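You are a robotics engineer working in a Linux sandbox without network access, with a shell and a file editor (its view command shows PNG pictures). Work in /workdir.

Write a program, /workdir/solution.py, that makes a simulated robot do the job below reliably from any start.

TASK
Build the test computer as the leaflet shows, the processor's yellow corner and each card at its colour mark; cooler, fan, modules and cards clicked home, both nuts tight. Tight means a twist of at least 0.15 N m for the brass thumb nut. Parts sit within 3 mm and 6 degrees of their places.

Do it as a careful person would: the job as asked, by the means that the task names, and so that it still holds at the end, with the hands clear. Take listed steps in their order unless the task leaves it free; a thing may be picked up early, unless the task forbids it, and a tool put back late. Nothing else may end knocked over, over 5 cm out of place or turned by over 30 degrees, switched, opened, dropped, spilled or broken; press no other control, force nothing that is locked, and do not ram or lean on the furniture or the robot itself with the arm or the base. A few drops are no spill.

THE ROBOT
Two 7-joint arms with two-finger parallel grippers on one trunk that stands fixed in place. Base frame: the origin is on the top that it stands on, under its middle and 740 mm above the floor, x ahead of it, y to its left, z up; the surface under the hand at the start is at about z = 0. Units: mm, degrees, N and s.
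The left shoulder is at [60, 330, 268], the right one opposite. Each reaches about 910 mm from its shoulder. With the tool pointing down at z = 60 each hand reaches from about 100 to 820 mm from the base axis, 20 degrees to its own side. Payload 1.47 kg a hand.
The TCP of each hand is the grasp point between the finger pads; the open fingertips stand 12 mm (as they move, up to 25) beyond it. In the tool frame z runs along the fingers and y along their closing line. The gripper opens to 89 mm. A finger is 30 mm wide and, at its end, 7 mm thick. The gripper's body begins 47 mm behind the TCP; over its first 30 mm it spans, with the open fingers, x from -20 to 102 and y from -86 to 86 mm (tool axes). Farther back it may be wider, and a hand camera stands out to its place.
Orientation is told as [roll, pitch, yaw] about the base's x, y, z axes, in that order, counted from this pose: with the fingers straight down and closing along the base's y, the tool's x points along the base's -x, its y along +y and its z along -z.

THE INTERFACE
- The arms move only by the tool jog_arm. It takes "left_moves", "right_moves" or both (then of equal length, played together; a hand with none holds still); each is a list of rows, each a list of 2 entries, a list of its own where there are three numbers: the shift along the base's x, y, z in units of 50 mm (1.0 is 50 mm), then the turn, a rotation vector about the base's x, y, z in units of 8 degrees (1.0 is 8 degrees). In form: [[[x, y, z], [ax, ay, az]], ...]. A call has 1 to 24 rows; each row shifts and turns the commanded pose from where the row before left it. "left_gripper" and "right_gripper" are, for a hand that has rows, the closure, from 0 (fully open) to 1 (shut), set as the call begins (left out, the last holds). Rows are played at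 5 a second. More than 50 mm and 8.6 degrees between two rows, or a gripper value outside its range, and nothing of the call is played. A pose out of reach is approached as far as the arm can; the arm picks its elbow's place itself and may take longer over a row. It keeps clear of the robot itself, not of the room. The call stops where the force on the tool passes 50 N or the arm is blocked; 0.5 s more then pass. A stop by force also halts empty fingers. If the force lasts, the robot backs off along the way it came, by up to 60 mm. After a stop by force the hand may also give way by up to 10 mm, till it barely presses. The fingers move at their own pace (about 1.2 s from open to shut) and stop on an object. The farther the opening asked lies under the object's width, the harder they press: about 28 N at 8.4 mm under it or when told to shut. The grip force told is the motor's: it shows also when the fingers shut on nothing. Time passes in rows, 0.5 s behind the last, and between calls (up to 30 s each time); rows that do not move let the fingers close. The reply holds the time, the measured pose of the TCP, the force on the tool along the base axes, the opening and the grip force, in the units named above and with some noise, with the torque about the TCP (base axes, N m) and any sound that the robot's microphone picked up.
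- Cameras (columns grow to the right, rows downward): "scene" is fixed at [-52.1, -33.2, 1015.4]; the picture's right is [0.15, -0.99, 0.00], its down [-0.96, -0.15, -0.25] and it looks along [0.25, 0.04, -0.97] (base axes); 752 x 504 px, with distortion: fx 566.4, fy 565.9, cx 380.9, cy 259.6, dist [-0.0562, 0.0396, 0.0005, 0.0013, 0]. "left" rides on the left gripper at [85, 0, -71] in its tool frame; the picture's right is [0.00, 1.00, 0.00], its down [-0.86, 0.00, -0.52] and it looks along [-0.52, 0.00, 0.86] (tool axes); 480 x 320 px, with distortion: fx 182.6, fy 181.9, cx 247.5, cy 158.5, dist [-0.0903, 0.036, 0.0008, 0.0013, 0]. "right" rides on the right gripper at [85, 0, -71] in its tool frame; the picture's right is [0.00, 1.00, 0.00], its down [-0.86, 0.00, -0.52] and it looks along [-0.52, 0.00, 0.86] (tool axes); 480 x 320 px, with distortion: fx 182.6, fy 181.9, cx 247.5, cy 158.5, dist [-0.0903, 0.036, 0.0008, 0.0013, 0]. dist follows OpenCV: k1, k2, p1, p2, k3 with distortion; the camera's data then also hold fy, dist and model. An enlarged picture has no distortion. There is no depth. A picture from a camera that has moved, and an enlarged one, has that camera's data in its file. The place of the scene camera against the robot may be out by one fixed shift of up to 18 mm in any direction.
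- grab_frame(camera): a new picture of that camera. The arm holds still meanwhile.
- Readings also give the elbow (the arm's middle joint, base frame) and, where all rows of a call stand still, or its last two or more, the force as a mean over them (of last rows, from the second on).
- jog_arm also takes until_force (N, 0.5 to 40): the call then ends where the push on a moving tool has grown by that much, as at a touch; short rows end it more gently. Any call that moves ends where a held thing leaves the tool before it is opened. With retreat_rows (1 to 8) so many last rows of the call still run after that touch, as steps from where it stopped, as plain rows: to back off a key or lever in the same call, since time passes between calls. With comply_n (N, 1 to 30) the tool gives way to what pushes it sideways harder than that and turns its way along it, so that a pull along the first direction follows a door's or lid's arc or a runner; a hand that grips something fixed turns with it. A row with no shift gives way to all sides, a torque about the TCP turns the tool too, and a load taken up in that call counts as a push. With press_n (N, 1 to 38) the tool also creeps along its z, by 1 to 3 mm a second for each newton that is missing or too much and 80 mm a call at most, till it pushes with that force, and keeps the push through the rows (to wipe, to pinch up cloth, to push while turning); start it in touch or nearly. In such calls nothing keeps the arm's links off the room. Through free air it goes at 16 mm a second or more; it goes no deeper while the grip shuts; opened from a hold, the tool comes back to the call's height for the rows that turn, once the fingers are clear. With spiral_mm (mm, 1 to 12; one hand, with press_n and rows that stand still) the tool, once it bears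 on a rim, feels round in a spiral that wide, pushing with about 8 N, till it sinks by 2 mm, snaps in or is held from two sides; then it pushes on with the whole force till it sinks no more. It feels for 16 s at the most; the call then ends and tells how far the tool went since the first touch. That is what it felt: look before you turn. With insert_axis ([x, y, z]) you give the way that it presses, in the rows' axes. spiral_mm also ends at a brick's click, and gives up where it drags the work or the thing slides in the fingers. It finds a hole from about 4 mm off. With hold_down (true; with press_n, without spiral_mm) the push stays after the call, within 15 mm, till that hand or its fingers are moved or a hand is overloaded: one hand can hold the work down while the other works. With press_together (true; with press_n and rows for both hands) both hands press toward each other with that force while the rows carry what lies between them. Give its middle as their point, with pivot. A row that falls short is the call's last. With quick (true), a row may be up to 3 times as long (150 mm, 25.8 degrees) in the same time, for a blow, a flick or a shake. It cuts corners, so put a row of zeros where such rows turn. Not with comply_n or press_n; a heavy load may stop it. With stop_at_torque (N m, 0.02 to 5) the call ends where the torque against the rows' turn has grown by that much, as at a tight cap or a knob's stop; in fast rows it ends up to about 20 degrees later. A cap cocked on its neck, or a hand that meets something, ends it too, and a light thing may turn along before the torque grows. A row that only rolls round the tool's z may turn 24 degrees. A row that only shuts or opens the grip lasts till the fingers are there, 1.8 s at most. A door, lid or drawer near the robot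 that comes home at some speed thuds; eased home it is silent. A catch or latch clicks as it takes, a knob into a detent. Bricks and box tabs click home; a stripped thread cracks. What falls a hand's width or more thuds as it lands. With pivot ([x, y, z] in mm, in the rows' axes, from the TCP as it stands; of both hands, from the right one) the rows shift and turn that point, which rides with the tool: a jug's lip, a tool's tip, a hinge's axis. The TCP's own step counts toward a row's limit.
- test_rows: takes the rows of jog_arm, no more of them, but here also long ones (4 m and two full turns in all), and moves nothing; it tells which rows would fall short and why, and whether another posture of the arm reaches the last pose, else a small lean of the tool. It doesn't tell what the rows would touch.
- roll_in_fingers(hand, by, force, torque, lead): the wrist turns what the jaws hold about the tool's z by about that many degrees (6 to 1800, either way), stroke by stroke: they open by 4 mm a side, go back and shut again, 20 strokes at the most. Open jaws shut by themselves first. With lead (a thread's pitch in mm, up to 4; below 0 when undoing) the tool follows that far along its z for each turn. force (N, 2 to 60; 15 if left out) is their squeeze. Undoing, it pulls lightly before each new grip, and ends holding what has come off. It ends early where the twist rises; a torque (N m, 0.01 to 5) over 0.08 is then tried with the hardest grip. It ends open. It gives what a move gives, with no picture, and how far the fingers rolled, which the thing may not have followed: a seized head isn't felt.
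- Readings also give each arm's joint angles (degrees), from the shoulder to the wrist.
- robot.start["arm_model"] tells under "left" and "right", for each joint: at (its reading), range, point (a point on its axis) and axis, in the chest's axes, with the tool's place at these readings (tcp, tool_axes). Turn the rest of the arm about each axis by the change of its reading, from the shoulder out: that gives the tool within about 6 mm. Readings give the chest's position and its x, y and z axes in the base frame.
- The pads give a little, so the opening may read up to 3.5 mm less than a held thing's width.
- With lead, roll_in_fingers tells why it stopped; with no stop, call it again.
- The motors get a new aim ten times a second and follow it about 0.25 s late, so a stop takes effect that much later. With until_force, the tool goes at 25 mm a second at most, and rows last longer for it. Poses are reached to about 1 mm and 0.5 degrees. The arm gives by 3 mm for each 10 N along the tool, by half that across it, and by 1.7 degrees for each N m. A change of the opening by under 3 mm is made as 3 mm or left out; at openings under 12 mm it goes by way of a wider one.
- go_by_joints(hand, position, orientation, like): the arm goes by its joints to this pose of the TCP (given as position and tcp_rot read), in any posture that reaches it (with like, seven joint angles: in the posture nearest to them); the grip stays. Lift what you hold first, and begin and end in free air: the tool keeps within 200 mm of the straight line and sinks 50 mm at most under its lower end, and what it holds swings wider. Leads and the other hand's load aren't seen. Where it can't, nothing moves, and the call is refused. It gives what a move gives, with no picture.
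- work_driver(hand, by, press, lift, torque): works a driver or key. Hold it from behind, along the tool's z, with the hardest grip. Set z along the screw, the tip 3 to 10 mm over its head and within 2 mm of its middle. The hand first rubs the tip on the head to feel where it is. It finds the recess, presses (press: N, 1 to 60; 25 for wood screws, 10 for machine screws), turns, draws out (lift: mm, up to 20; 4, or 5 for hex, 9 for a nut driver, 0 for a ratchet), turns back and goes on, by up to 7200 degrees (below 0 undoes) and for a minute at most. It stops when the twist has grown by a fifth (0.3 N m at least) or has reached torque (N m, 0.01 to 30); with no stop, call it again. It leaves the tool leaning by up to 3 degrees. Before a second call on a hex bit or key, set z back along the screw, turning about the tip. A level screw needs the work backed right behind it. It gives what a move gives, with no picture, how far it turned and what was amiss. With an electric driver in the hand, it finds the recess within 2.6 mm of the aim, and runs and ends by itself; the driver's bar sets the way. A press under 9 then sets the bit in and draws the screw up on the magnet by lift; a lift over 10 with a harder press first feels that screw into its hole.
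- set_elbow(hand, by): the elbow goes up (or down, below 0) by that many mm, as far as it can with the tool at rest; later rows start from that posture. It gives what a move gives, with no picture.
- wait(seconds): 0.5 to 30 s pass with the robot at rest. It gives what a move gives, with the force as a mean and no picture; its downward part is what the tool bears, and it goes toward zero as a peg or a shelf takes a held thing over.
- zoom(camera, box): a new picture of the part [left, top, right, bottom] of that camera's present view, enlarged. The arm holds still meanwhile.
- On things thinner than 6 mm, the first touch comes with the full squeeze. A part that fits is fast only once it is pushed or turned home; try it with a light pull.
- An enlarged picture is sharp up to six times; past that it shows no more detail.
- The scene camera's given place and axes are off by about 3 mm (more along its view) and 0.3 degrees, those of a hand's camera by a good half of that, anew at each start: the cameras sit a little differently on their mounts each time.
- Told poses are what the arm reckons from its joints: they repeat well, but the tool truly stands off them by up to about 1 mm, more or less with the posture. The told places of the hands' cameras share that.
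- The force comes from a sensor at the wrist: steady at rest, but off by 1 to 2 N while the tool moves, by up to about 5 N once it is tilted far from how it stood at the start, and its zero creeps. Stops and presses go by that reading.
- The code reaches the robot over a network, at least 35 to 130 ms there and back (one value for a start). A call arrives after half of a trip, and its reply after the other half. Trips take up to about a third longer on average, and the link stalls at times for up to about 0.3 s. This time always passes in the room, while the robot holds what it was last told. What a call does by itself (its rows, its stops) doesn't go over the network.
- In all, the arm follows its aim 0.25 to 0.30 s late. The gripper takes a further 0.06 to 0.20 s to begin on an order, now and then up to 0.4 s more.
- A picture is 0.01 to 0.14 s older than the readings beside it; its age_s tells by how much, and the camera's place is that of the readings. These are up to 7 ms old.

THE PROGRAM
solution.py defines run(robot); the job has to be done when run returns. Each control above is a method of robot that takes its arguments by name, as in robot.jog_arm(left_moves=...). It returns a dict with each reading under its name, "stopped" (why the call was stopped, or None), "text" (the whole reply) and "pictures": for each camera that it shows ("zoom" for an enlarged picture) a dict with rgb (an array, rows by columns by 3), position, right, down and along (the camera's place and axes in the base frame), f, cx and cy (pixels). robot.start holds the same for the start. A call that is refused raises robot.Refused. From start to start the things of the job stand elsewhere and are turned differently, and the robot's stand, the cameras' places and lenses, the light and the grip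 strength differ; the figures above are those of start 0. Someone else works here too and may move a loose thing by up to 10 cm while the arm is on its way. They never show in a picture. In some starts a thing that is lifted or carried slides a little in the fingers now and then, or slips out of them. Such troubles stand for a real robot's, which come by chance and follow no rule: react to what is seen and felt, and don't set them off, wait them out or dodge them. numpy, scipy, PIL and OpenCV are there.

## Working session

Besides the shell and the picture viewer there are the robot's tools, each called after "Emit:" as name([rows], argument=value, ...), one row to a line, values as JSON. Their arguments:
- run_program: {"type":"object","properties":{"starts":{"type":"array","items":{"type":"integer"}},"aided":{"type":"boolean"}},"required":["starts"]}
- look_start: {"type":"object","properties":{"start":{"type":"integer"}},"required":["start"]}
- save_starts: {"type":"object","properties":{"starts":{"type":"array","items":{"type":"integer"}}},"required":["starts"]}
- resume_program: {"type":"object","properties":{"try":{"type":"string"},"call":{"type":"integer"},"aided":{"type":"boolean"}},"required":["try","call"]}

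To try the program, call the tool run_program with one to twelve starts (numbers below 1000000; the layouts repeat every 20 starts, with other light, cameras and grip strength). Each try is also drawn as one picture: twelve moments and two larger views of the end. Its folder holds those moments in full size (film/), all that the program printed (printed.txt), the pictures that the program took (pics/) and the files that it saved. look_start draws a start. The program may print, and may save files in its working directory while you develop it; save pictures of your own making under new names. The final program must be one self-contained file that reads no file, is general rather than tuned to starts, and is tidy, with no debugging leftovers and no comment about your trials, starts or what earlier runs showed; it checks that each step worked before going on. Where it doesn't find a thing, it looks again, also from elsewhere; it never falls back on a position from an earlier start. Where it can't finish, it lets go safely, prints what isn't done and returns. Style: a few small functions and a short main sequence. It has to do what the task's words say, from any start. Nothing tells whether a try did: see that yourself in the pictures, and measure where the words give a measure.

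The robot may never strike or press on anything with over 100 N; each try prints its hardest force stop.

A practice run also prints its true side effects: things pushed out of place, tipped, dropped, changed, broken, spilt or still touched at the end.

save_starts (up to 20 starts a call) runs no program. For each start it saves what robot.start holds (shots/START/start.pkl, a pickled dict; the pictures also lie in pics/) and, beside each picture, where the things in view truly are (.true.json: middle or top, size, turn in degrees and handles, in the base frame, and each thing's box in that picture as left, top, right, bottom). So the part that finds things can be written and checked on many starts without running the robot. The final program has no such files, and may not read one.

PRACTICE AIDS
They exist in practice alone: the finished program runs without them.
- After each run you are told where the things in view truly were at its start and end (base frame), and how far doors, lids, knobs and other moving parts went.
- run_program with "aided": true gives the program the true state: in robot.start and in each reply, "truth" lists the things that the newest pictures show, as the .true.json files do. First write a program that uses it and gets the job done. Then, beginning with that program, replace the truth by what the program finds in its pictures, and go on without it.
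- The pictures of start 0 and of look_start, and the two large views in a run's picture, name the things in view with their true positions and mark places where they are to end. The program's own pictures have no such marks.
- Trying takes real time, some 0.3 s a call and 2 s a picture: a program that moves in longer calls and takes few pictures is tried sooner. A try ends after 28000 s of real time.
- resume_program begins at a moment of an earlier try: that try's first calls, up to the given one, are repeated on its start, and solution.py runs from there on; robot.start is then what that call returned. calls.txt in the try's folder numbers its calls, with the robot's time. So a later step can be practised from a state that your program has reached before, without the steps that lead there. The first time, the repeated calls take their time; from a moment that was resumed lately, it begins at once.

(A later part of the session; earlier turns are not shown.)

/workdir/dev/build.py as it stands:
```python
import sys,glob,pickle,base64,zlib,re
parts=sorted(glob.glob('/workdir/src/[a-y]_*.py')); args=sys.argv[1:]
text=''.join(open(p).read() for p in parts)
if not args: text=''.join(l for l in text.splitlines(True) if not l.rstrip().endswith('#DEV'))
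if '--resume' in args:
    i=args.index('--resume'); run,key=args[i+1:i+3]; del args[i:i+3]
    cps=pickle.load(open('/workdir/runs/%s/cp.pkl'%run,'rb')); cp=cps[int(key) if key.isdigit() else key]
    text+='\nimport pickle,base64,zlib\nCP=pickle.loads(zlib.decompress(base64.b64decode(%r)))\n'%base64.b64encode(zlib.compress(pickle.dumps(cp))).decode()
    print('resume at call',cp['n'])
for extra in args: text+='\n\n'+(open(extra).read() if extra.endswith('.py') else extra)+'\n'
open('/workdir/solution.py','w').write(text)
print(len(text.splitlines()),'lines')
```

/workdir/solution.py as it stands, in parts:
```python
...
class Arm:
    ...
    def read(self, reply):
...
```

```bash
cd /workdir; awk '/^== 6 card/{p=1} p' runs/070_start326/printed.txt | grep -v "^  rec#" | awk '/^== 7 card/{q=1} q' | head -120 | cut -c1-200
```

```text
== 7 card call 439
  #440 812s go_ l  p[325.3, 155.1, 358.0] r[-2.7, 0.6, 85.9] F[-0.3, -0.3, 0.1] g9.9/0 [55, -34, -15, 126, -10, 85, -51] 
  #441 814s go_ l  p[345.1, 350.5, 499.7] r[0.1, 0.1, -179.9] F[-0.4, -0.9, -0.3] g9.9/0 [55, -36, -30, 95, -19, 115, 21] 
  * pick left tilt 0.0 tool tilt 0.0 mid [-6.15 -6.7  40.34]
  #444 816s go_ l  p[308.3, 300.8, 411.9] r[4.7, -2.1, -102.9] F[-0.1, -0.3, 0.1] g9.9/0 [2, -44, 1, 124, 4, 96, 81] 
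  #445 818s go_ l  p[312.8, 376.7, 221.4] r[0.0, 0.1, -3.6] F[-0.1, -0.7, 0.1] g9.9/0 [-50, -53, 32, 153, 26, 76, 140] 
  #446 820s jog l {'gripper': 0.79} p[312.7, 376.6, 221.2] r[0.0, 0.1, -3.6] F[0.0, -0.4, 0.0] g18.8/0  
  fit#153 CARD_HOLDER 0.95 [-0.09 -0.05 -1.92  0.01  0.01  0.11]
  fit#154 CARD 0.40 [ 0.11 -0.1  -0.01 -0.    0.79  0.1 ]
  fit#155 CARD 0.51 [ 0.02  0.17  0.01 -0.   -0.01 -0.01]
  fit#156 CARD 0.80 [-0.04  0.57  0.01 -0.   -0.01 -0.02]
  #448 826s jog l {'force': 8} p[312.8, 376.9, 128.1] r[0.0, 0.1, -3.6] F[-0.3, -0.4, 0.0] g18.8/0  
  fit#157 CARD_HOLDER 0.94 [-0.03 -0.01 -1.8   0.01  0.01 -0.01]
  fit#158 CARD 0.47 [0.43 0.16 0.01 0.   3.32 0.08]
  fit#159 CARD 0.51 [ 0.02  0.21  0.02  0.    0.06 -0.  ]
  fit#160 CARD 0.81 [-0.06  0.66  0.04  0.01  0.02  0.01]
  #450 830s jog l {'force': 8} p[312.8, 377.0, 128.2] r[0.0, 0.1, -3.5] F[-0.5, -0.5, 0.0] g18.8/0  
  #451 832s jog l {'force': 6} p[312.9, 376.5, 95.9] r[0.0, 0.1, -3.6] F[-0.2, -0.3, 0.0] g18.8/0  
  #452 833s jog l {'force': 4} p[313.0, 377.0, 92.7] r[0.0, 0.1, -3.5] F[-0.1, -0.6, 0.0] g18.8/0  
  #453 835s jog l {'gripper': 1.0} p[312.9, 377.0, 92.6] r[0.0, 0.1, -3.5] F[-0.1, -0.6, 0.0] g1.7/24  
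  * shut [0. 0. 0.]
  #454 837s jog l  p[313.4, 376.6, 105.1] r[0.0, 0.1, -3.6] F[-0.2, -0.5, -0.1] g1.7/24  
  * drawn [-0.1  0.1 -0.1]
  #455 839s jog l  p[313.3, 376.8, 124.7] r[0.0, 0.1, -3.6] F[-0.3, -0.3, -0.8] g1.7/24  
  #456 840s jog l  p[313.2, 376.6, 221.8] r[0.0, 0.2, -3.5] F[-0.5, -0.4, -0.8] g1.7/24  
  #457 842s go_ l  p[373.2, 189.0, 291.4] r[-0.3, -4.7, -86.7] F[-0.4, -0.3, -0.5] g1.7/24 [1, -29, 16, 133, 13, 74, 105] 
  #458 844s go_ l  p[329.5, -30.5, 290.4] r[0.0, 0.2, -162.6] F[-0.6, -0.3, -0.9] g1.7/24 [51, -6, 2, 113, 0, 73, 70] 
  fit#161 FINGER_BACKS 0.92 [ 1.09 -0.   -1.87  0.    0.   -0.  ]
  fit#162 CARD 0.26 [ 0.32  0.    0.1  -0.23  2.53 -0.  ]
  fit#163 CARD 0.80 [-0.3   0.   15.82 -1.17  3.55 -0.  ]
  fit#164 CARD 0.80 [-0.31  0.   15.82 -1.17  3.58 -0.  ]
  * tilt -1.17
  * seat 31.4 0.0
  #460 848s go_ l  p[251.7, 53.2, 309.2] r[1.3, 4.7, 95.4] F[-0.1, -0.5, -0.6] g1.7/24 [29, -33, 18, 132, 14, 76, -43] 
  #461 851s go_ l  p[221.3, 130.0, 236.8] r[0.2, -3.6, 1.7] F[-0.3, -0.5, -0.6] g1.7/24 [9, -58, 34, 152, 27, 78, -154] 
  #462 852s jog l  p[221.6, 104.9, 237.6] r[-0.1, -3.6, 1.3] F[-0.4, -0.2, -0.8] g1.7/24  
  #464 854s jog l  p[220.5, 155.1, 237.0] r[-0.1, -3.6, 1.3] F[-0.2, -0.7, -0.7] g1.7/23  
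  fit#165 CHASSIS 0.88 [ 0.1  -0.1  -0.62  0.    0.01  0.11]
  #466 856s jog l  p[221.3, 130.1, 236.6] r[-0.1, -3.6, 1.3] F[-0.3, -0.2, -0.7] g1.7/24  
  #467 861s jog l {'force': 8} p[221.2, 130.4, 133.3] r[-0.1, -3.6, 1.3] F[-0.3, -0.2, -0.5] g1.7/23  
  fit#166 CHASSIS 0.88 [ 0.1  -0.   -0.01 -0.    0.   -0.01]
  #469 862s jog l {'force': 6} p[221.3, 130.0, 125.3] r[-0.1, -3.7, 1.2] F[-0.5, -0.5, 0.0] g1.7/23  
  #470 864s jog l  p[221.3, 130.0, 125.2] r[-0.1, -3.7, 1.3] F[-0.2, -0.5, -0.2] g1.7/24  
  #471 865s jog l {'force': 4} p[221.0, 130.0, 123.6] r[0.0, -3.6, 1.3] F[-0.1, -0.3, -0.6] g1.7/24  stopped in row 3 (left hand): the force on the tool changed by as much as was asked; the commanded 
  * touch 9.74
  #472 867s jog l  p[220.4, 131.3, 120.8] r[-0.1, -3.8, 1.3] F[0.4, -0.4, 0.3] g1.7/24  
  #473 870s jog l  p[222.2, 130.7, 122.0] r[-0.3, -3.9, 1.3] F[4.0, 0.0, 8.3] g0.0/22  
  #474 872s jog l  p[225.1, 131.0, 119.7] r[-0.3, -3.3, 1.2] F[-0.9, -0.4, 1.6] g0.0/22  stopped in row 8 (left hand): the held thing left the tool; the commanded pose is now the measured one
  #475 873s jog l  p[225.1, 131.0, 119.8] r[-0.3, -3.4, 1.2] F[-1.4, -0.4, 1.3] g0.0/23  
  * press 0 [-4.33  0.79 -5.69]
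  #476 875s jog l  p[224.9, 131.0, 139.6] r[-0.3, -3.5, 1.2] F[-0.3, -0.7, -0.5] g0.0/23  
  #477 877s jog l  p[225.0, 131.2, 237.1] r[-0.3, -3.5, 1.2] F[-0.4, -0.5, -0.2] g0.0/23  
  #478 880s go_ l  p[257.1, 51.7, 304.3] r[1.5, 4.9, 95.5] F[-0.2, -0.5, -0.4] g0.0/23 [32, -31, 16, 133, 13, 75, -42] 
  #479 883s go_ l  p[330.3, -30.7, 290.0] r[-0.3, 0.2, -162.7] F[-0.3, -0.3, -0.2] g0.0/23 [48, -5, 5, 112, 0, 73, 70] 
  fit#167 FINGER_BACKS 1.00 [ 1.08 -0.   -3.52  0.    0.   -0.  ]
  fit#168 CARD 0.12 [-0.3   0.    0.21 -0.7  -0.41 -0.  ]
  fit#169 CARD 0.15 [-6.17  0.    3.2   0.11 -2.65  0.  ]
  fit#170 CARD 0.25 [ -4.1    0.     6.71  -0.9  -12.57  -0.  ]
card: it is not seen in the fingers
  #482 887s jog r {'gripper': 0.75} p[344.8, -350.2, 500.2] r[0.0, 0.1, -179.9] F[0.2, -0.1, 0.1] g22.0/0  
  #484 890s jog l {'gripper': 0.89} p[330.1, -30.5, 290.0] r[-0.2, 0.2, -162.8] F[-0.3, -0.3, -0.2] g9.9/0  
  #485 892s go_ l  p[372.1, 136.3, 436.2] r[-1.8, 5.6, -173.1] F[-0.5, 0.0, -0.1] g9.9/0 [50, -21, -11, 104, -9, 94, 46] 
  #486 893s go_ l  p[344.7, 350.4, 500.4] r[0.3, 0.0, -179.8] F[-0.1, -0.9, 0.0] g9.9/0 [55, -35, -30, 95, -19, 115, 21] 
  fit#171 CHASSIS 0.73 [ 1.24 -1.06 -0.62  0.   -0.01  0.01]
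  fit#172 CHIP_HOLDER 0.97 [ 0.53  0.86 -1.09 -0.   -0.    0.13]
  fit#173 CARD_HOLDER 0.91 [ 1.11 -0.83 -2.74  0.   -0.   -0.1 ]
  fit#174 CARD 0.95 [ 0.77  0.08 -0.    0.    3.61  0.15]
  fit#175 BAR 0.68 [ 0.2   0.04 -0.01  0.   -0.    0.  ]
  fit#176 NUT 0.87 [ 0.35  0.08 -0.01  0.   -0.    0.05]
  fit#177 NUT 0.91 [ 0.36  0.03 -0.01  0.   -0.   -0.04]
  * surveyed s497 []
== 8 card call 497
  * pick left tilt 0.0 tool tilt 10.0 mid [-9.18 -6.7  41.25]
  #500 936s go_ l  p[351.3, 351.9, 391.3] r[-1.8, 3.1, -96.0] F[-0.5, -0.5, 0.1] g9.9/0 [13, -34, -9, 120, -8, 96, 89] 
  #501 938s go_ l  p[321.3, 420.8, 223.4] r[0.0, 10.0, -3.2] F[0.1, -0.9, -0.1] g9.9/0 [-33, -32, 14, 144, 3, 76, 154] 
  #502 940s jog l {'gripper': 0.79} p[321.4, 420.5, 223.3] r[0.1, 10.0, -3.5] F[-0.1, -0.6, 0.0] g18.8/0  
  fit#180 CARD_HOLDER 0.97 [-2.02  0.53 -1.89  0.01  0.01  0.07]
  fit#181 CARD 0.40 [ 0.16  0.17  0.01 -0.    1.02 -0.01]
  fit#182 CARD 0.46 [ 0.07  0.42  0.01 -0.    0.18 -0.05]
  fit#183 CARD 0.72 [-0.07  0.79  0.01  0.    0.05  0.03]
  #504 946s jog l {'force': 8} p[319.7, 420.5, 130.5] r[0.1, 10.0, -3.5] F[-0.1, -0.8, 0.0] g18.8/0  
  fit#184 CARD_HOLDER 0.97 [-0.07 -0.02 -1.77  0.01  0.01 -0.  ]
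  fit#185 CARD 0.51 [0.52 0.47 0.02 0.   3.6  0.06]
  fit#186 CARD 0.44 [ 0.08  0.59  0.02  0.    0.22 -0.03]
  fit#187 CARD 0.74 [-0.13  1.    0.03  0.01  0.08  0.06]
  #506 948s jog l {'force': 8} p[319.7, 420.5, 130.6] r[0.1, 10.0, -3.5] F[0.0, -0.7, -0.2] g18.8/0  
  #507 950s jog l {'force': 6} p[320.0, 420.6, 97.5] r[0.1, 10.0, -3.5] F[-0.2, -0.8, 0.3] g18.8/0  
  #508 952s jog l {'force': 4} p[319.9, 420.6, 95.3] r[0.1, 10.0, -3.5] F[-0.3, -0.5, 0.1] g18.8/0  
  #509 954s jog l {'gripper': 1.0} p[319.9, 420.6, 95.2] r[0.1, 10.0, -3.5] F[-0.2, -0.3, 0.2] g1.7/24  
  * shut [0.1 0.2 0.1]
  #510 956s jog l  p[320.5, 420.8, 106.5] r[0.1, 10.0, -3.5] F[-0.3, -0.5, -0.7] g1.7/24  
  * drawn [ 0.   0.  -0.8]
  #511 958s jog l  p[320.0, 420.4, 127.2] r[0.1, 10.0, -3.5] F[-0.2, -0.4, -0.8] g1.7/24  
  #512 960s jog l  p[320.1, 420.8, 224.2] r[0.1, 10.0, -3.5] F[-0.2, -0.7, -0.7] g1.7/24  
  #513 961s go_ l  p[405.3, 219.0, 265.8] r[-3.9, 2.1, -84.0] F[-0.3, -0.1, -0.8] g1.7/24 [9, -19, 8, 128, 2, 74, 112] 
  #514 964s go_ l  p[330.5, -28.8, 289.6] r[0.0, -0.1, -162.7] F[-0.1, -0.4, -0.6] g1.7/24 [51, -6, 2, 113, 0, 73, 70] 
  fit#188 FINGER_BACKS 0.93 [ 0.94 -0.   -1.55  0.    0.   -0.  ]
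  fit#189 CARD 0.76 [-1.1   0.    3.88  0.2   2.02 -0.  ]
  fit#190 CARD 0.76 [-1.15  0.    4.    0.28  2.04 -0.  ]
  fit#191 CARD 0.76 [-1.16 -0.    3.99  0.28  2.05 -0.  ]
  * tilt 0.2
  * seat 34.8 0.0
  #516 967s go_ l  p[291.2, 100.2, 307.2] r[-2.3, -0.5, 104.5] F[-0.3, -0.4, -0.8] g1.7/24 [67, -32, -16, 132, -11, 79, -20] 
  #517 970s go_ l  p[227.1, 170.0, 228.3] r[0.0, 8.1, 1.4] F[-0.2, -0.4, -0.7] g1.7/24 [88, -59, -38, 151, -24, 85, -108] 
  #518 972s jog l  p[228.5, 145.2, 228.0] r[0.0, 8.1, 1.6] F[0.0, -0.5, -0.5] g1.7/23  
  #520 973s jog l  p[227.1, 194.6, 228.2] r[0.0, 8.1, 1.6] F[-0.1, -0.6, -0.7] g1.7/24  
  fit#192 CHASSIS 0.82 [-2.14  0.58 -0.83  0.    0.01 -0.14]
  #522 975s jog l  p[225.0, 170.3, 227.9] r[0.0, 8.1, 1.6] F[-0.2, -0.4, -0.6] g1.7/24  
  #523 980s jog l {'force': 8} p[225.3, 170.7, 123.5] r[0.0, 8.1, 1.6] F[-0.3, -0.6, -0.5] g1.7/24  
  fit#193 CHASSIS 0.69 [-0.05 -0.05 -0.02  0.    0.   -0.  ]
  #525 981s jog l {'force': 6} p[225.6, 170.4, 115.7] r[0.0, 8.1, 1.6] F[-0.2, -0.6, -0.6] g1.7/24  
  #526 983s jog l  p[225.6, 170.3, 115.7] r[0.0, 8.1, 1.6] F[-0.2, -0.4, -0.6] g1.7/24  
  #527 984s jog l {'force': 4} p[226.0, 169.9, 110.7] r[0.0, 8.0, 1.5] F[0.1, -0.5, -1.3] g1.7/24  stopped in row 5 (left hand): the force on the tool changed by as much as was asked; the commanded po
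  * touch 6.11
  #528 987s jog l  p[226.2, 170.9, 109.2] r[-0.2, 7.7, 1.3] F[2.5, -0.7, 2.6] g1.7/24  
  #529 989s jog l  p[226.3, 170.7, 108.0] r[-0.2, 7.8, 1.4] F[1.1, -0.5, 7.9] g1.7/24  
  #530 992s jog l  p[225.9, 172.0, 104.9] r[-0.4, 7.7, 1.3] F[1.1, -1.4, 7.4] g1.7/24  heard: snap
  #531 993s jog l  p[225.8, 172.4, 104.9] r[-0.6, 7.6, 1.2] F[3.4, -1.7, -1.3] g1.7/24  
  * press 1 [-0.59  2.05 -0.4 ]
  #532 995s jog l {'gripper': 0.89} p[225.2, 172.5, 104.3] r[-0.6, 7.6, 1.2] F[-0.2, -0.6, 0.0] g9.9/0  
```

View /workdir/runs/070_start326/film.png

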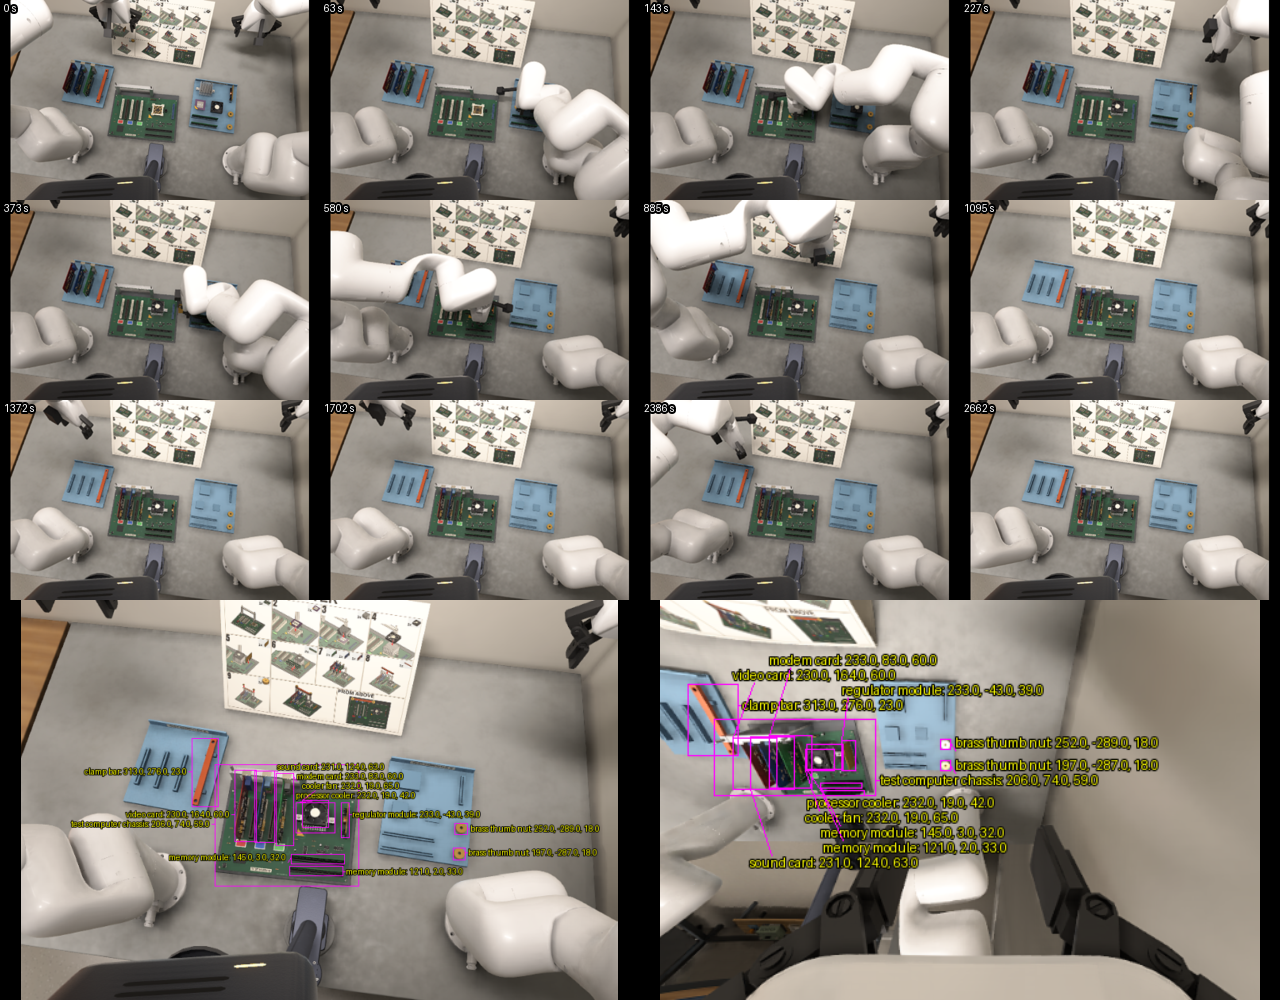

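```bash
cd /workdir && python3 dev/build.py && cp solution.py v/sol_071.py && python3 -c "import ast;ast.parse(open('solution.py').read());print('ok')" && wc solution.py && grep -n "DEV\|open(\|imwrite\|\.save(" solution.py | head; ls src; wc -l src/*
```

```text
2067 lines
ok
  2067  13494 105383 solution.py
a_geometry.py
b_shapes.py
c_arm.py
d_vision.py
e_motion.py
f_room.py
g_finding.py
h_taking.py
i_fitting.py
j_main.py
   114 src/a_geometry.py
   180 src/b_shapes.py
   140 src/c_arm.py
   226 src/d_vision.py
   265 src/e_motion.py
   186 src/f_room.py
   360 src/g_finding.py
   324 src/h_taking.py
   211 src/i_fitting.py
    77 src/j_main.py
  2083 total
```

```bash
cd /workdir && cat src/i_fitting.py src/j_main.py
```

```text
# ---------------------------------------------------------------- fitting the parts

SLIDES = (1.5, 0.3, 1.5, 0.3, 2, 0.3), (4, 0.3, 7, 0.3, 4, 0.3), (5, 0.3, 7, 0.3, 14, 0.3)    # in the fingers
TWIST = 0.22    # N m, for the nuts


def measure_held(part, views, fingers):
    """Corrects the part's place in the fingers, where it may have slid."""
    best, weights = Match(None, SURE - 0.05, 0), (1, 0.03, 1, 8, 1, 0.03) if part.kind.is_board else 1
    for doubt in SLIDES:
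        match = fit(part.shape, views, Guess(fingers @ part.place, fingers @ PAD, np.array(doubt) * weights), [])
        best = match if match.share > best.share + 0.05 else best
        if best.share > 0.85:
            break
    if best.pose is None:
        raise Trouble('it is not seen in the fingers')
    part.place = inv(fingers) @ best.pose
    if part.kind.is_board:
        tilt = np.degrees(np.arcsin(part.place[1, 2]))
        note('tilt', tilt) #DEV
        part.place = PAD @ frame(turn=(-tilt, 0, 0)) @ inv(PAD) @ part.place


def show(room, arm, part):
    """Shows a board to the other hand's camera, since its own sees it edge on; a card's colour tells its seat."""
    mirror = arm.chain.mirror
    arm.go(upright(330, 30 * mirror, 290, 180 - 17.4 * mirror) @ DOWN)
    view = room.other(arm).look(apply(arm.pose, (0, 0, 28)), part.shape.radius + 15)
    fingers, share, _ = fit(FINGER_BACKS, [view], Guess(arm.pose, arm.pose, (1.5, 0.01, 1.5, 0.01, 0.01, 0.01)), [])
    if share < SURE:
        raise Trouble('the fingers are not to be seen')
    view.hand = [(fingers, hand_boxes(arm.gap))]
    measure_held(part, [view], fingers)
    if part.shape is CARD:
        pose, faces = fingers @ part.place, np.mgrid[-1:2:2, -50:51:10, -54:0:6].reshape(3, -1).T
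        part.seat = room.marks[main_colour([view], apply(pose, faces), [(pose, CARD.boxes)])]


def stud_offset(room, arm, part):
    """By how much the part's stud, or the one nearer to the camera, stands off its place on the chassis."""
    tips = [room.chassis.pose @ upright(*stud, 118) for stud in STUDS if abs(stud[0] - part.seat[0]) < 100]
    tip = min(tips, key=lambda tip: np.linalg.norm((tip - arm.pose @ arm.mount)[:3, 3]))
    pose, share, _ = fit(STUD, [arm.look(tip[:3, 3], 25)], Guess(tip, tip, (1.5, 1.5, 0.2, 0.01, 0.01, 0.01)), [])
    return frame((inv(tip) @ pose)[:3, 3] * (share > 0.6))


def line_up(room, arm, part, aside):
    """Brings the part to just over its seat, measuring both on the way; gives the seat, and the tool's pose for it."""
    def seated():
        return room.chassis.pose @ seat @ inv(part.place) @ frame((0, aside, 0))

    if part.kind.is_board:
        show(room, arm, part)
    margin, posture, seat = best_seat(room, arm, part, inv(part.place))
    note('seat', margin, yaw_of(seat)) #DEV
    if margin < 2 * TOO_TIGHT:
        if not part.kind.is_board:
            lay_down(room, arm, part)
        raise Trouble('its seat cannot be reached in this grip')
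    arm.travel(posture, above(backed(seated(), 50), part, part.place))
    views, = arm.look_twice(apply(room.chassis.pose, part.seat), 110)
    if not measure(room, room.chassis, views, (2.5, 2.5, 1.5, 0.1, 0.1, 1)):
        raise Trouble('the chassis is not where it was')
    if not part.kind.is_board:
        measure_held(part, [arm.look(part.middle, part.shape.span + 10)], arm.pose)
    if part.shape in (BAR, NUT):
        seat = stud_offset(room, arm, part) @ seat
    arm.glide(above(seated(), part, part.place), within=2)
    arm.glide(raised(seated(), part.kind.entry + 10), until_force=8)
    view = arm.look(apply(room.chassis.pose, part.seat), 75)
    if len(view.edges(CHASSIS, room.chassis.pose, room.solids(room.chassis))[0]) > 40:
        measure(room, room.chassis, [view], (0.3, 0.3, 0.2, 0.05, 0.05, 0.1))
    if not part.kind.is_board:
        measure_held(part, [view], arm.pose)
    arm.glide(raised(seated(), part.kind.entry + 2), within=0.5, until_force=6)
    return seat, seated()


def touches(arm, part, seated):
    """Lowers the part over its seat, then over places round it; gives each time how high it came to rest."""
    for x, y in (0, 0), *circle(0, 0, 1.2, 4), *circle(0, 0, 2.2, 8):
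        arm.glide(frame((x, y, part.kind.entry + 2)) @ seated, 4, within=0.5)
        arm.touch(frame((x, y, -4)) @ seated)
        note('touch', arm.pose[2, 3] - seated[2, 3]) #DEV
        yield arm.pose[2, 3] - seated[2, 3]


def click_in(arm, part, seated):
    """Presses the part home, and with it what has come loose under it. Pins must first slip in under a light push."""
    entered = seated[2, 3] + (20 if part.kind.is_board else 3.5)
    for _ in touches(arm, part, seated):
        if arm.pose[2, 3] > entered:
            arm.bear_down(12, entered)
            note('pressed', (inv(seated) @ arm.pose)[:3, 3], arm.force) #DEV
            arm.ease()
        if arm.pose[2, 3] < entered + 0.5:
            arm.bear_down(part.kind.force, seated[2, 3] - 4, 6 * part.kind.is_board)
            arm.ease()
            break
    note('press', arm.room.clicks, (inv(seated) @ arm.pose)[:3, 3]) #DEV
    return arm.room.clicks > 0


def feel_in(arm, part, seated):
    """Lowers the part till it, or the fingers, come to rest on more than a rim."""
    sunk = any(height < 7.5 for height in touches(arm, part, seated))
    arm.ease()
    return sunk


def start_thread(arm, part, seated):
    """Feels the nut onto its stud and turns it under a light push; a light pull shows whether the thread took it."""
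    unloaded = arm.force
    height = arm.touch(raised(seated, 0))
    arm.feel_round()
    note('touch', height, 'sank to', (inv(seated) @ arm.pose)[:3, 3]) #DEV
    start = arm.aim
    arm.twist(STROKE, press_n=6)
    arm.relax()
    for _ in range(5):
        arm.jog(raised(arm.aim, 2), 1)
        note('pull', arm.force - unloaded) #DEV
        if unloaded[2] - arm.force[2] > 3.5:
            arm.ease()
            arm.grip(part.kind.width + 10)
            arm.jog(start)
            return True
    return False


def put(room, part):
    """Puts the held part in its place and lets go of it."""
    arm, insert = part.base, click_in if part.kind.force else start_thread if part.shape is NUT else feel_in
    for aside in (0, 1.3, -1.3) if part.kind.is_board else (0, 0):    # a board may stand on the lip of its slot
        seat, seated = line_up(room, arm, part, aside)
        if insert(arm, part, seated):
            part.base, part.place = room.chassis, seat
            arm.grip(part.kind.width + 8)
            return arm
        arm.rise()
    if not part.kind.is_board:
        lay_down(room, arm, part)
    raise Trouble('it did not go in')


def return_to(room, part):
    """Brings a hand back over a part that is on its seat; its fingers go round a nut."""
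    _, grip = next(part.kind.grips())
    _, posture, seat, arm = max(((*best_seat(room, arm, part, grip), arm) for arm in room.arms), key=by_worth)
    arm.grip(part.kind.opening_for(grip))
    arm.travel(posture, above(backed(room.chassis.pose @ seat @ grip, 50), part, inv(grip)))
    if part.shape is NUT:
        part.place = seat
        if not measure(room, part, *arm.look_twice(part.middle, 45), (2, 2, 5, 0.3, 0.3, 0.1)):
            part.lose()
            raise Trouble('it is not on its stud')
        reach_for(room, part, arm, raised(grip, 3), posture)
        part.place = seat
    return arm


def tighten(part, arm):
    """Runs the nut down its stud, stroke by stroke, till it bears the twist without turning."""
    start = upright(*arm.pose[:2, 3], part.pose[2, 3] + 6.5 + fingertip(part.kind.width), yaw_of(arm.pose @ DOWN)) @ DOWN
    for _ in range(30):
        arm.glide(start, within=2)
        arm.yield_through([STILL] * 4, gap=0, comply_n=2)
        tight = holds(arm, part.kind.width) and arm.twist(STROKE, stop_at_torque=TWIST)
        note('T', arm.reply[arm.side + '_wrist_torque']) #DEV
        arm.play([STILL], part.kind.width + 8)
        if tight:
            return
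    raise Trouble('it does not get tight')


def nudges(room, part):
    """Pushes on the lid of a processor that lies on the rim of its socket, from the side on which it rides up."""
    wanted = part.seat - part.place[:3, 3] + 30 * part.place[:3, 2]
    for heading, turn in itertools.product(range(0, 360, 90), (0, 180)):
        way = upright(0, 0, 0, heading)[:3, 0]
        tips = frame(apply(part.place, -23.5 * way + 3 * UP)) @ leaning(heading + turn, 0, 0)
        shift = way * (5 + max((part.seat - part.place[:3, 3]) @ way, 0))
        yield wanted @ way, room.chassis.pose @ raised(tips, fingertip(0)), room.chassis.pose[:3, :3] @ shift


def sits_right(part):
    off, tilt = part.place[:3, 3] - part.seat, tilt_of(part.place)
    aside = np.abs(off[:2]).max()
    note('check', off, tilt, yaw_of(part.place)) #DEV
    if part.shape is PROCESSOR:    # on the rim of its socket it lies both aside and high
        return aside + max(off[2], 0) < 1.5 and tilt < 1.6
    return aside < 3 and -3.5 < off[2] < 2 and tilt < 3


def check_seat(room, part, arm):
    """Measures a part that has been let go against the chassis, from the same two places."""
    for nudged in range(4):
        arm.grip(OPEN)
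        wide, close = arm.look_twice(part.middle, 110, part.shape.span + 15)
        seen = measure(room, room.chassis, wide, (1, 1, 0.3, 0.05, 0.05, 0.5))
        seen = seen and measure(room, part, close, (2.5, 2.5, 1.5, 2, 2, 2))
        if seen and sits_right(part):
            return
        if not seen or part.shape is not PROCESSOR or nudged == 3:
            break
        push(room, part, nudges(room, part))
    if part.shape is not NUT:
        part.set(part.pose, None)
    raise Trouble('it does not sit right')


# ---------------------------------------------------------------- the job

PATIENCE = 15    # troubles with one kind of part


def draw_back(room):
    """Sees what the hands still hold, and lifts them clear of the work."""
    for arm in room.arms:
        arm.call('wait', seconds=0.5)
        arm.aim, load = arm.pose, arm.load()
        if load and not holds(arm, load.kind.width_in(inv(load.place))):
            seat = room.chassis.pose @ upright(*load.seat)
            if load.shape is NUT and np.linalg.norm((load.pose - seat)[:2, 3]) < 12:    # it may be on its stud
                load.set(seat, room.chassis)
            else:
                load.lose()
        if not arm.load() and arm.gap < OPEN - 10:
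            arm.grip(arm.gap + 10)
        arm.rise()


def install(room, part):
    if part.base is room.chassis:
        arm = return_to(room, part)
    else:
        take(room, part)
        arm = put(room, part)
    if part.shape is NUT:
        tighten(part, arm)
    arm.rise()
    if not part.kind.force:
        check_seat(room, part, arm)


def persist(room, parts):
    """Installs parts of one kind, in any order. After any trouble it looks at everything afresh and tries again."""
    troubles, troubled = 0, False
    while parts and troubles < PATIENCE:
        try:
            if troubled:
                draw_back(room)
                if parts[0].base is None:
                    parts[0].lose()
            if troubled or not room.marks:
                survey(room)
            if troubled and parts[0].base in (None, *room.holders):
                parts.append(parts.pop(0))    # another one may be in its way
            troubled = False
            install(room, parts[0])
            parts.pop(0).done, room.clicks, room.before = True, 0, {}
        except (Trouble, room.robot.Refused) as trouble:
            print(f'{parts[0].name}: {trouble}')
            troubles, troubled = troubles + 1, True
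            if troubles % 3 == 0 and not parts[0].kind.is_board:    # if it is held, it is set down and taken anew
                parts[0].ready = False
    return not parts


def finish(room):
    """Sets down what a hand still holds and takes both hands away from the work."""
    try:
        draw_back(room)
        for arm in room.arms:
            if arm.load():
                lay_down(room, arm, arm.load())
            arm.park()
    except (Trouble, room.robot.Refused) as trouble:
        print(f'While drawing back: {trouble}')


def run(robot):
    room = Room(robot)
    built = all(persist(room, [part for part in room.parts if part.name == name]) for name in KINDS)
    finish(room)
    print('The computer is built.' if built else 'Not done: ' + ', '.join(p.name for p in room.parts if not p.done))
```

```bash
cd /workdir && cat src/h_taking.py
```

```text
# ---------------------------------------------------------------- taking the parts

LEANS = range(-30, 91, 5)    # about the closing line; above 0 the hand's camera is on the upper side
TIP, SHUT_TIPS = fingertip(0) * UP, block(0, 0, 15, 7, fingertip(0) - 41, fingertip(0))[None]


def holds(arm, width):
    return max(0.87 * width - 2, 0.7) < arm.gap < width + 3


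def leaning(heading, roll, lean):
    """A tool's turn from the bearing and slope of its closing line, and its lean about that line."""
    return frame(turn=(0, 0, heading - 90)) @ frame(turn=(roll, 0, 0)) @ DOWN @ frame(turn=(0, lean, 0))


def pinches(part):
    """Grips across any side of a loose part. The deep, central ones from which it can be righted are worth most."""
    kind, pose, bed, radius = part.kind, part.pose, part.bed, part.shape.radius
    for axis in random.choice(np.flatnonzero(kind.widths), 6000):
        spin = upright(0, 0, 0, random.uniform(0, 360) if part.shape is NUT else 0)
        line, width = (pose @ spin)[:3, axis] * random.choice((-1, 1)), kind.widths[axis]
        askew, lean, tip = random.choice((0, random.uniform(-22, 22))), random.uniform(-35, 65), fingertip(width)
        roll = np.degrees(np.arcsin(line[2].clip(-1, 1))) + askew
        if abs(roll) > 45:
            continue
        tool = frame(apply(pose, kind.core)) @ leaning(np.degrees(np.arctan2(line[1], line[0])), roll, lean)
        tool = tool @ frame((random.normal() * (0.35 * radius + 3), 0, 15 - tip))
        tool = backed(tool, max(bed + 1.5 - lowest(tool, width + 5), 0) + max(random.normal() * 0.4 * radius, 0))
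        x, y, z = apply(inv(tool) @ pose, part.shape.hull).T
        between, pressed = y[(np.abs(x) < 17) & (z < tip + 1)], y[(np.abs(x) < 12) & (z < tip - 2)]
        if len(pressed) and np.ptp(pressed) > 0.8 * width and np.ptp(between) < width + 5 and z.min() > -44:
            grip = inv(pose) @ tool @ frame((0, (between.min() + between.max()) / 2, 0))
            x, _, z = apply(inv(grip), part.shape.middle)
            pitch, sideways = np.degrees([np.arctan2(grip[2, 0], -grip[2, 2]), np.arcsin(grip[2, 1].clip(-1, 1))])
            most = LEANS[-1] if part.shape is PROCESSOR else 55
            left = 0 if kind.is_board else max(LEANS[0] - pitch, pitch - most, abs(sideways))
            left += 40 * (part.shape is COOLER and axis == 1 and left > 60)    # it would roll back over its tab
            worth = 3 * min(tip - z, 12) - abs(x) + 1.5 * x * grip[2, 0] - left - 0.1 * abs(pitch) * (not kind.is_board)
            yield worth - 0.2 * abs(lean) - abs(askew) - 0.5 * abs(roll), grip


def edge_grips(part):
    """Grips on a lying board that leave the other hand room: from end to end, or across it to one side.

    A level hand gets its tips down beside the board; one that is at the board's slant needs room under it.
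    """
    kind, far = part.kind, min(38, part.shape.boxes[0, 4] - 11)
    places = [(2, aside, abs(aside) / 2) for aside in {-far, -22, 22, far}] + [(1, 0, 30)] * bool(kind.widths[1])
    for (axis, aside, worth), line, lean in itertools.product(places, (-1, 1), (0, -15, 15)):
        x, y, z = line * part.pose[:3, axis]
        width, slant = kind.widths[axis], np.degrees(np.arcsin(np.clip(z, -1, 1)))
        for roll, depth in (0, width / 2 * abs(z)), (slant, 4):
            tips = frame(apply(part.pose, kind.core + (0, aside, 0))) @ leaning(np.degrees(np.arctan2(y, x)), roll, lean)
            if abs(slant) < 44:
                tool = tips @ frame((0, 0, depth + 4 * bool(lean) - fingertip(width)))
                yield worth - abs(lean) - abs(slant - roll) - abs(roll) / 3, inv(part.pose) @ tool


def grips_beside(part, held):
    """The grips for fitting a board that keep clear of a hand that holds it so."""
    hand, fingers = [(held, hand_boxes(part.kind.width_in(held)))], hand_skin(20, 8)
    return [(worth, grip) for worth, grip in part.kind.grips() if distance_to(hand, apply(grip, fingers)).min() > 3]


def room_onward(room, arm, part, grip):
    """The room at the seat for this grip, or for the other hand if the part has to be passed to it."""
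    if not part.kind.is_edgewise(grip):
        return best_seat(room, arm, part, grip)[0]
    return 25 * any(best_seat(room, room.other(arm), part, second)[0] > 0 for _, second in grips_beside(part, grip))


def best_grip(room, part, grips, arms, for_seat=True):
    """The arm, grip and first posture that leave most room at the part, and at its seat if it is to go there."""
    best, pose = (-1e3, None), part.gripped_pose
    for worth, grip in sorted(grips, key=by_worth, reverse=True):
        if worth < best[0]:
            break
        shut = 5 + 10 * room.hand_room(pose @ grip, part.kind.width_in(grip) + 2, part)
        for arm in arms:
            failures = sum(arm is other and alike(pose @ grip, tool) for other, tool in part.failed)
            most = worth - 0.02 * abs(pose[1, 3] - arm.chain.points[0, 1]) - 12 * failures
            needed = max(25 + best[0] - most, TOO_TIGHT)
            if needed < min(25, shut):
                margin, posture = approach(room, arm, part, pose, grip)
                if for_seat and margin > needed:
                    margin = min(margin, room_onward(room, arm, part, grip))
                if margin > needed:
                    best = most + min(margin, shut, 25) - 25, (arm, grip, posture)
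    return best[1]


def reach_for(room, part, arm, grip, posture):
    """Closes in on the part, looking again at each stage, till the fingers are round it."""
    def tool():
        pads = part.gripped_pose @ grip @ PAD
        plumb = edgewise and tilt_of(pads @ DOWN) < 5
        return (upright(*pads[:3, 3], yaw_of(pads @ DOWN)) @ DOWN if plumb else pads) @ inv(PAD)

    views, seen, edgewise = [], 0, part.kind.is_edgewise(grip)
    thin = part.kind is BY_LID or part.shape is PROCESSOR and part.bed < 17
    deeper = 8 if edgewise else 3 * thin    # down till they touch beside a thin part
    note('pick', arm.side, 'tilt', tilt_of(part.pose), 'tool tilt', tilt_of(tool() @ DOWN), 'mid', apply(inv(grip), part.shape.middle)) #DEV
    arm.travel(posture, above(backed(tool(), 50), part, inv(grip)))
    arm.grip(part.kind.opening_for(grip))
    clear = min(apply(part.pose, part.shape.skin)[:, 2].max() + 12 - lowest(tool(), arm.gap), 50)
    for span, doubt in (40, 3), (5, 1):
        views.append(arm.look(part.middle, part.shape.span + span))
        before, seen = seen, measure_in_slot(room, part, views) or measure_waiting(room, part, views, doubt)
        if seen <= 0.6 * before:
            raise Trouble('it is not where it was')
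        arm.glide(backed(tool(), clear), until_force=8)
    arm.glide(backed(tool(), 3 + deeper / 2), within=0.7, until_force=6)
    if arm.touch(backed(tool(), -deeper)) > 2.5 + deeper:
        raise Trouble('the fingers met something')
    if deeper:
        note('edge', (inv(tool()) @ arm.pose)[:3, 3], arm.force) #DEV
        arm.jog(backed(arm.pose, fingertip(part.kind.width_in(grip)) - fingertip(arm.gap) - 2))


def draw_out(arm, unloaded, opening):
    """Draws a board out of its slot; if the holder hangs on to it, sets both down again."""
    start = arm.aim
    arm.jog(raised(start, 12), 4)
    note('drawn', arm.force - unloaded) #DEV
    if unloaded[2] - arm.force[2] > 2.2:
        arm.jog(start, 3)
        arm.grip(opening)
        raise Trouble('it binds in its slot')


def pick(room, part, arm, grip, posture):
    part.failed.append((arm, part.gripped_pose @ grip))
    reach_for(room, part, arm, grip, posture)
    unloaded = arm.force
    arm.grip(0)
    note('shut', arm.force - unloaded) #DEV
    place = frame((inv(arm.pose) @ part.gripped_pose @ grip)[:3, 3] * (1, 0, 1)) @ inv(grip)
    if part.kind.is_edgewise(grip) and arm.gap < 6:    # it may have tipped up between the pads
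        place = inv(part.kind.grip(-part.kind.widths[2], -90 * np.sign(grip[1, 0]), aside=grip[1, 3]))
    if not holds(arm, part.kind.width_in(inv(place))):
        if part.base in room.holders:
            part.set(part.pose, None)
        raise Trouble('the fingers missed it')
    if part.kind.is_board and tilt_of(part.pose) < 15:
        draw_out(arm, unloaded, part.kind.opening_for(grip))
    part.failed.pop()
    part.base, part.place = arm, place


def free_spots(room, part):
    """Places on the table with much room round them and in easy reach of both hands, each after its worth."""
    spots = MAP[35:115:5, 50:251:5].reshape(-1, 2) @ np.eye(2, 3) + 5 * UP
    free = distance_to(room.obstacles(part), spots) - part.shape.radius
    away = np.linalg.norm(spots[:, None, :2] - [arm.chain.points[0, :2] for arm in room.arms], axis=2)
    worth = np.minimum(free, 70) - 0.3 * np.maximum(np.abs(away - 480) - 170, 0).sum(1) - 1e3 * (free < 15)
    for _ in range(8):
        best = worth.argmax()
        yield worth[best], spots[best] * (1, 1, 0)
        worth[np.linalg.norm(spots - spots[best], axis=1) < 50] -= 100


def lay_down(room, arm, part):
    """Sets the held part on a free place of the table: a board as flat as the hand can, any other as upright."""
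    def choices():
        spots = list(free_spots(room, part))
        for lean, roll in itertools.product(LEANS, (0, -40, 40)):
            tool = leaning(90, roll, lean)
            pose = tool @ part.place
            bottom = apply(pose, part.shape.hull)[:, 2].min()
            drop = max(bottom + 1.5 - lowest(tool, arm.gap), 0)
            tilt = np.degrees(np.arccos(min(abs(pose[2, 0]), 1))) if part.kind.is_board else tilt_of(pose)
            tilt += 3 * np.clip(tilt - 62, 0, 20) * (part.shape is PROCESSOR)    # it would topple back from its edge
            tool = frame(-apply(pose, part.shape.middle) * (1, 1, 0) + (drop - bottom) * UP) @ tool
            for (worth, spot), yaw in itertools.product(spots, range(0, 360, 30)):
                yield worth / 3 - tilt - drop - 0.1 * abs(lean) - 0.4 * abs(roll), upright(*spot, yaw) @ tool

    for _, tool in sorted(choices(), key=by_worth, reverse=True):
        margin, posture = approach(room, arm, part, tool @ part.place, inv(part.place))
        if margin > 12:
            break
    else:
        raise Trouble('there is no room to set it down')
    note('lay', tool[:3, 3], 'tool tilt', tilt_of(tool @ DOWN), 'part tilt', tilt_of(tool @ part.place), 'margin', margin) #DEV
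    arm.travel(posture, above(backed(tool, 50), part, part.place))
    if not arm.jog(backed(tool, 25), until_force=6):
        arm.touch(backed(tool, -3), 2.5)
    part.set(raised(part.pose, -part.bed), None)
    arm.grip(arm.gap + 12)
    arm.rise()


def hand_over(room, giver, part):
    """Passes a board that is held by its edges to the other hand, which takes its faces; else lays it down."""
    held, mirror = inv(part.place), giver.chain.mirror
    slant = frame(turn=(-45 * mirror, 0, 0)) @ upright(0, 0, 0, 90 * mirror * np.sign(held[0, 2]))
    meetings = [upright(340, 0, 290, yaw) @ slant @ held for yaw in (0, -15, 15, -30, 30)]
    margin, meeting = max(((min(giver.posture_for([tool])[1], 20), tool) for tool in meetings), key=by_worth)
    if margin > 0:
        giver.go(meeting)
    choice = margin > 0 and best_grip(room, part, grips_beside(part, held), [room.other(giver)])
    if not choice:
        return lay_down(room, giver, part)
    try:
        pick(room, part, *choice)
        part.ready = True
    except Trouble as trouble:
        print(f'{part.name}: {trouble}')
    idle = room.other(part.base)
    idle.grip(idle.gap + 14)
    idle.jog(idle.aim @ frame((0, 0, -110)), 15)
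    idle.park()
    if not part.ready:
        lay_down(room, giver, part)


def pushes(room, part):
    """Pushes that take a loose part toward where there is more room: worth, the tool's pose, and the shift."""
    solids, radius, bed = near(room.obstacles(part) + [TABLE], part.middle, 200), part.shape.radius, part.bed
    points, middle = apply(part.pose, part.shape.skin), part.middle
    funnel = np.concatenate([np.c_[circle(*middle[:2], 0.7 * radius + 8 + height / 2), np.full(12, bed + height)]
                             for height in (4, 25, 50, 80)])
    for heading in range(0, 360, 15):
        lane = upright(*middle[:2], 0, heading)
        shifts, (x, y, z) = np.arange(0, 51, 5)[:, None] * lane[:3, 0], apply(inv(lane) @ part.pose, part.shape.hull).T
        sunk = (distance_to(solids, points + 2.5 * UP + shifts[:, None]) < 0).sum(1)
        shifts = shifts[:np.argmax(np.r_[sunk > sunk[0] + 1, True]) + 1]
        worths = np.minimum(distance_to(solids, funnel + shifts[:, None]), 20).mean(1) + np.arange(len(shifts)) / 4
        worths -= np.linalg.norm(middle + shifts - (330, 0, 0), axis=1) / 20
        for _ in range(60):
            tool = leaning(random.uniform(0, 360), *random.normal(size=2) * (12, 15))
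            aside, height = random.normal() * 0.3 * radius, bed + max(0.5, random.uniform(-0.3, 0.8) * (z.max() - bed))
            tool[1:3, 3] = aside - fingertip(0) * tool[1, 2], height - lowest(tool, 0)
            hand, met = apply(tool, hand_skin(0, 30)), (np.abs(y - aside) < 20) & (z > height)
            overlap = -distance_to([(tool, SHUT_TIPS)], np.c_[np.full(len(y), apply(tool, TIP)[0]), y, z]).min()
            if overlap > 0.5 and met.any():
                tool[0, 3] = x[met].min() - 2.5 - hand[hand[:, 2] < z.max() + 5, 0].max()
                free = distance_to(solids, apply(lane @ tool, hand_skin(0)) + shifts[:, None]).min(1) > 0
                steps = np.argmin(np.r_[free, False]) - 1
                if steps > 1:
                    worth = worths[steps] + 1.5 * min(overlap, 4) - abs(aside) / 10 - tilt_of(tool @ DOWN) / 20
                    yield worth, lane @ tool, shifts[steps]


def push(room, part, choices):
    """Makes the best of these pushes for which an arm has room, with its shut fingertips."""
    def untried_worth(choice):
        return choice[0] - 2 * sum(alike(choice[1], tool) for _, tool in part.failed)

    for (_, tool, shift), arm in itertools.product(sorted(choices, key=untried_worth, reverse=True), room.arms):
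        way = [frame(share * shift) @ tool for share in (0, 0.5, 1)]
        if all(room.hand_room(pose, 0, part) > 0 for pose in way):
            posture, margin = arm.posture_for([above(tool), *way, above(way[-1])])
            if margin > 5:
                break
    else:
        raise Trouble('no hand can get at it')
    note('push', arm.side, shift, 'tool tilt', tilt_of(tool @ DOWN), 'z', lowest(tool, 0) - part.bed) #DEV
    part.failed.append((arm, tool))
    arm.travel(posture, above(tool))
    arm.grip(0)
    arm.glide(raised(tool, 10), until_force=6)
    arm.touch(raised(tool, -1.5), 2.5)
    start = arm.pose
    arm.jog(frame(shift) @ arm.aim, 3, until_force=5)
    arm.jog(frame(-2 * unit(shift)) @ arm.aim)
    part.set(frame((arm.pose - start)[:3, 3] * (1, 1, 0)) @ part.pose, part.base)
    note('pushed', (arm.pose - start)[:3, 3]) #DEV
    arm.rise()


def is_stuck(room, part):
    """Whether a loose part has something over it, or has withstood the last two tries."""
    way = apply(part.pose, part.shape.skin) + np.arange(25, 100, 3)[:, None, None] * UP
    in_slot = part.kind.is_board and tilt_of(part.pose) < 7
    return not in_slot and (len(part.failed) % 3 == 2 or distance_to(room.solids(part), way).min() < -2.5)


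def fitting_grip(room, part):
    """The best of the grips in which the part can be fitted, if it lies so that there is one."""
    if part.shape is PROCESSOR and part.base is None and tilt_of(part.pose) < 10:
        part.kind = BY_LID
        grips = [(worth - 100 * abs((part.pose @ grip)[2, 1]), grip) for worth, grip in BY_LID.grips()]
        if choice := best_grip(room, part, grips, room.arms):
            return choice
    part.kind = KINDS[part.name]
    return tilt_of(part.pose) < (60 if part.kind.is_board else 30) and best_grip(room, part, part.kind.grips(), room.arms)


def fetch(room, part):
    """Picks the part up, if possible in a grip in which it can be fitted; failing that, pushes it elsewhere."""
    if not part.found:
        search_elsewhere(room, part)
    if part.base is None:
        inspect(room, part)
    wide = overlook(room)
    room.before = room.before or wide
    if part.base is None and is_stuck(room, part):
        return push(room, part, pushes(room, part))
    choice = fitting_grip(room, part)
    part.ready = bool(choice)
    choice = choice or part.kind.is_board and best_grip(room, part, edge_grips(part), room.arms)
    choice = choice or best_grip(room, part, pinches(part), room.arms, for_seat=False)
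    if not choice:
        return push(room, part, pushes(room, part) if part.base is None else [])
    pick(room, part, *choice)
    part.base.rise()
    if not holds(part.base, part.kind.width_in(inv(part.place))):
        raise Trouble('it slipped out')


def take(room, part):
    """Gets the part into a hand, in a grip in which it can be fitted; first rights, moves or passes it if need be."""
    for _ in range(9):
        if part.base not in room.arms:
            fetch(room, part)
        elif part.ready:
            return
        elif part.kind.is_edgewise(inv(part.place)):
            hand_over(room, part.base, part)
        else:
            lay_down(room, part.base, part)
    raise Trouble('it cannot be got into a good grip')
```

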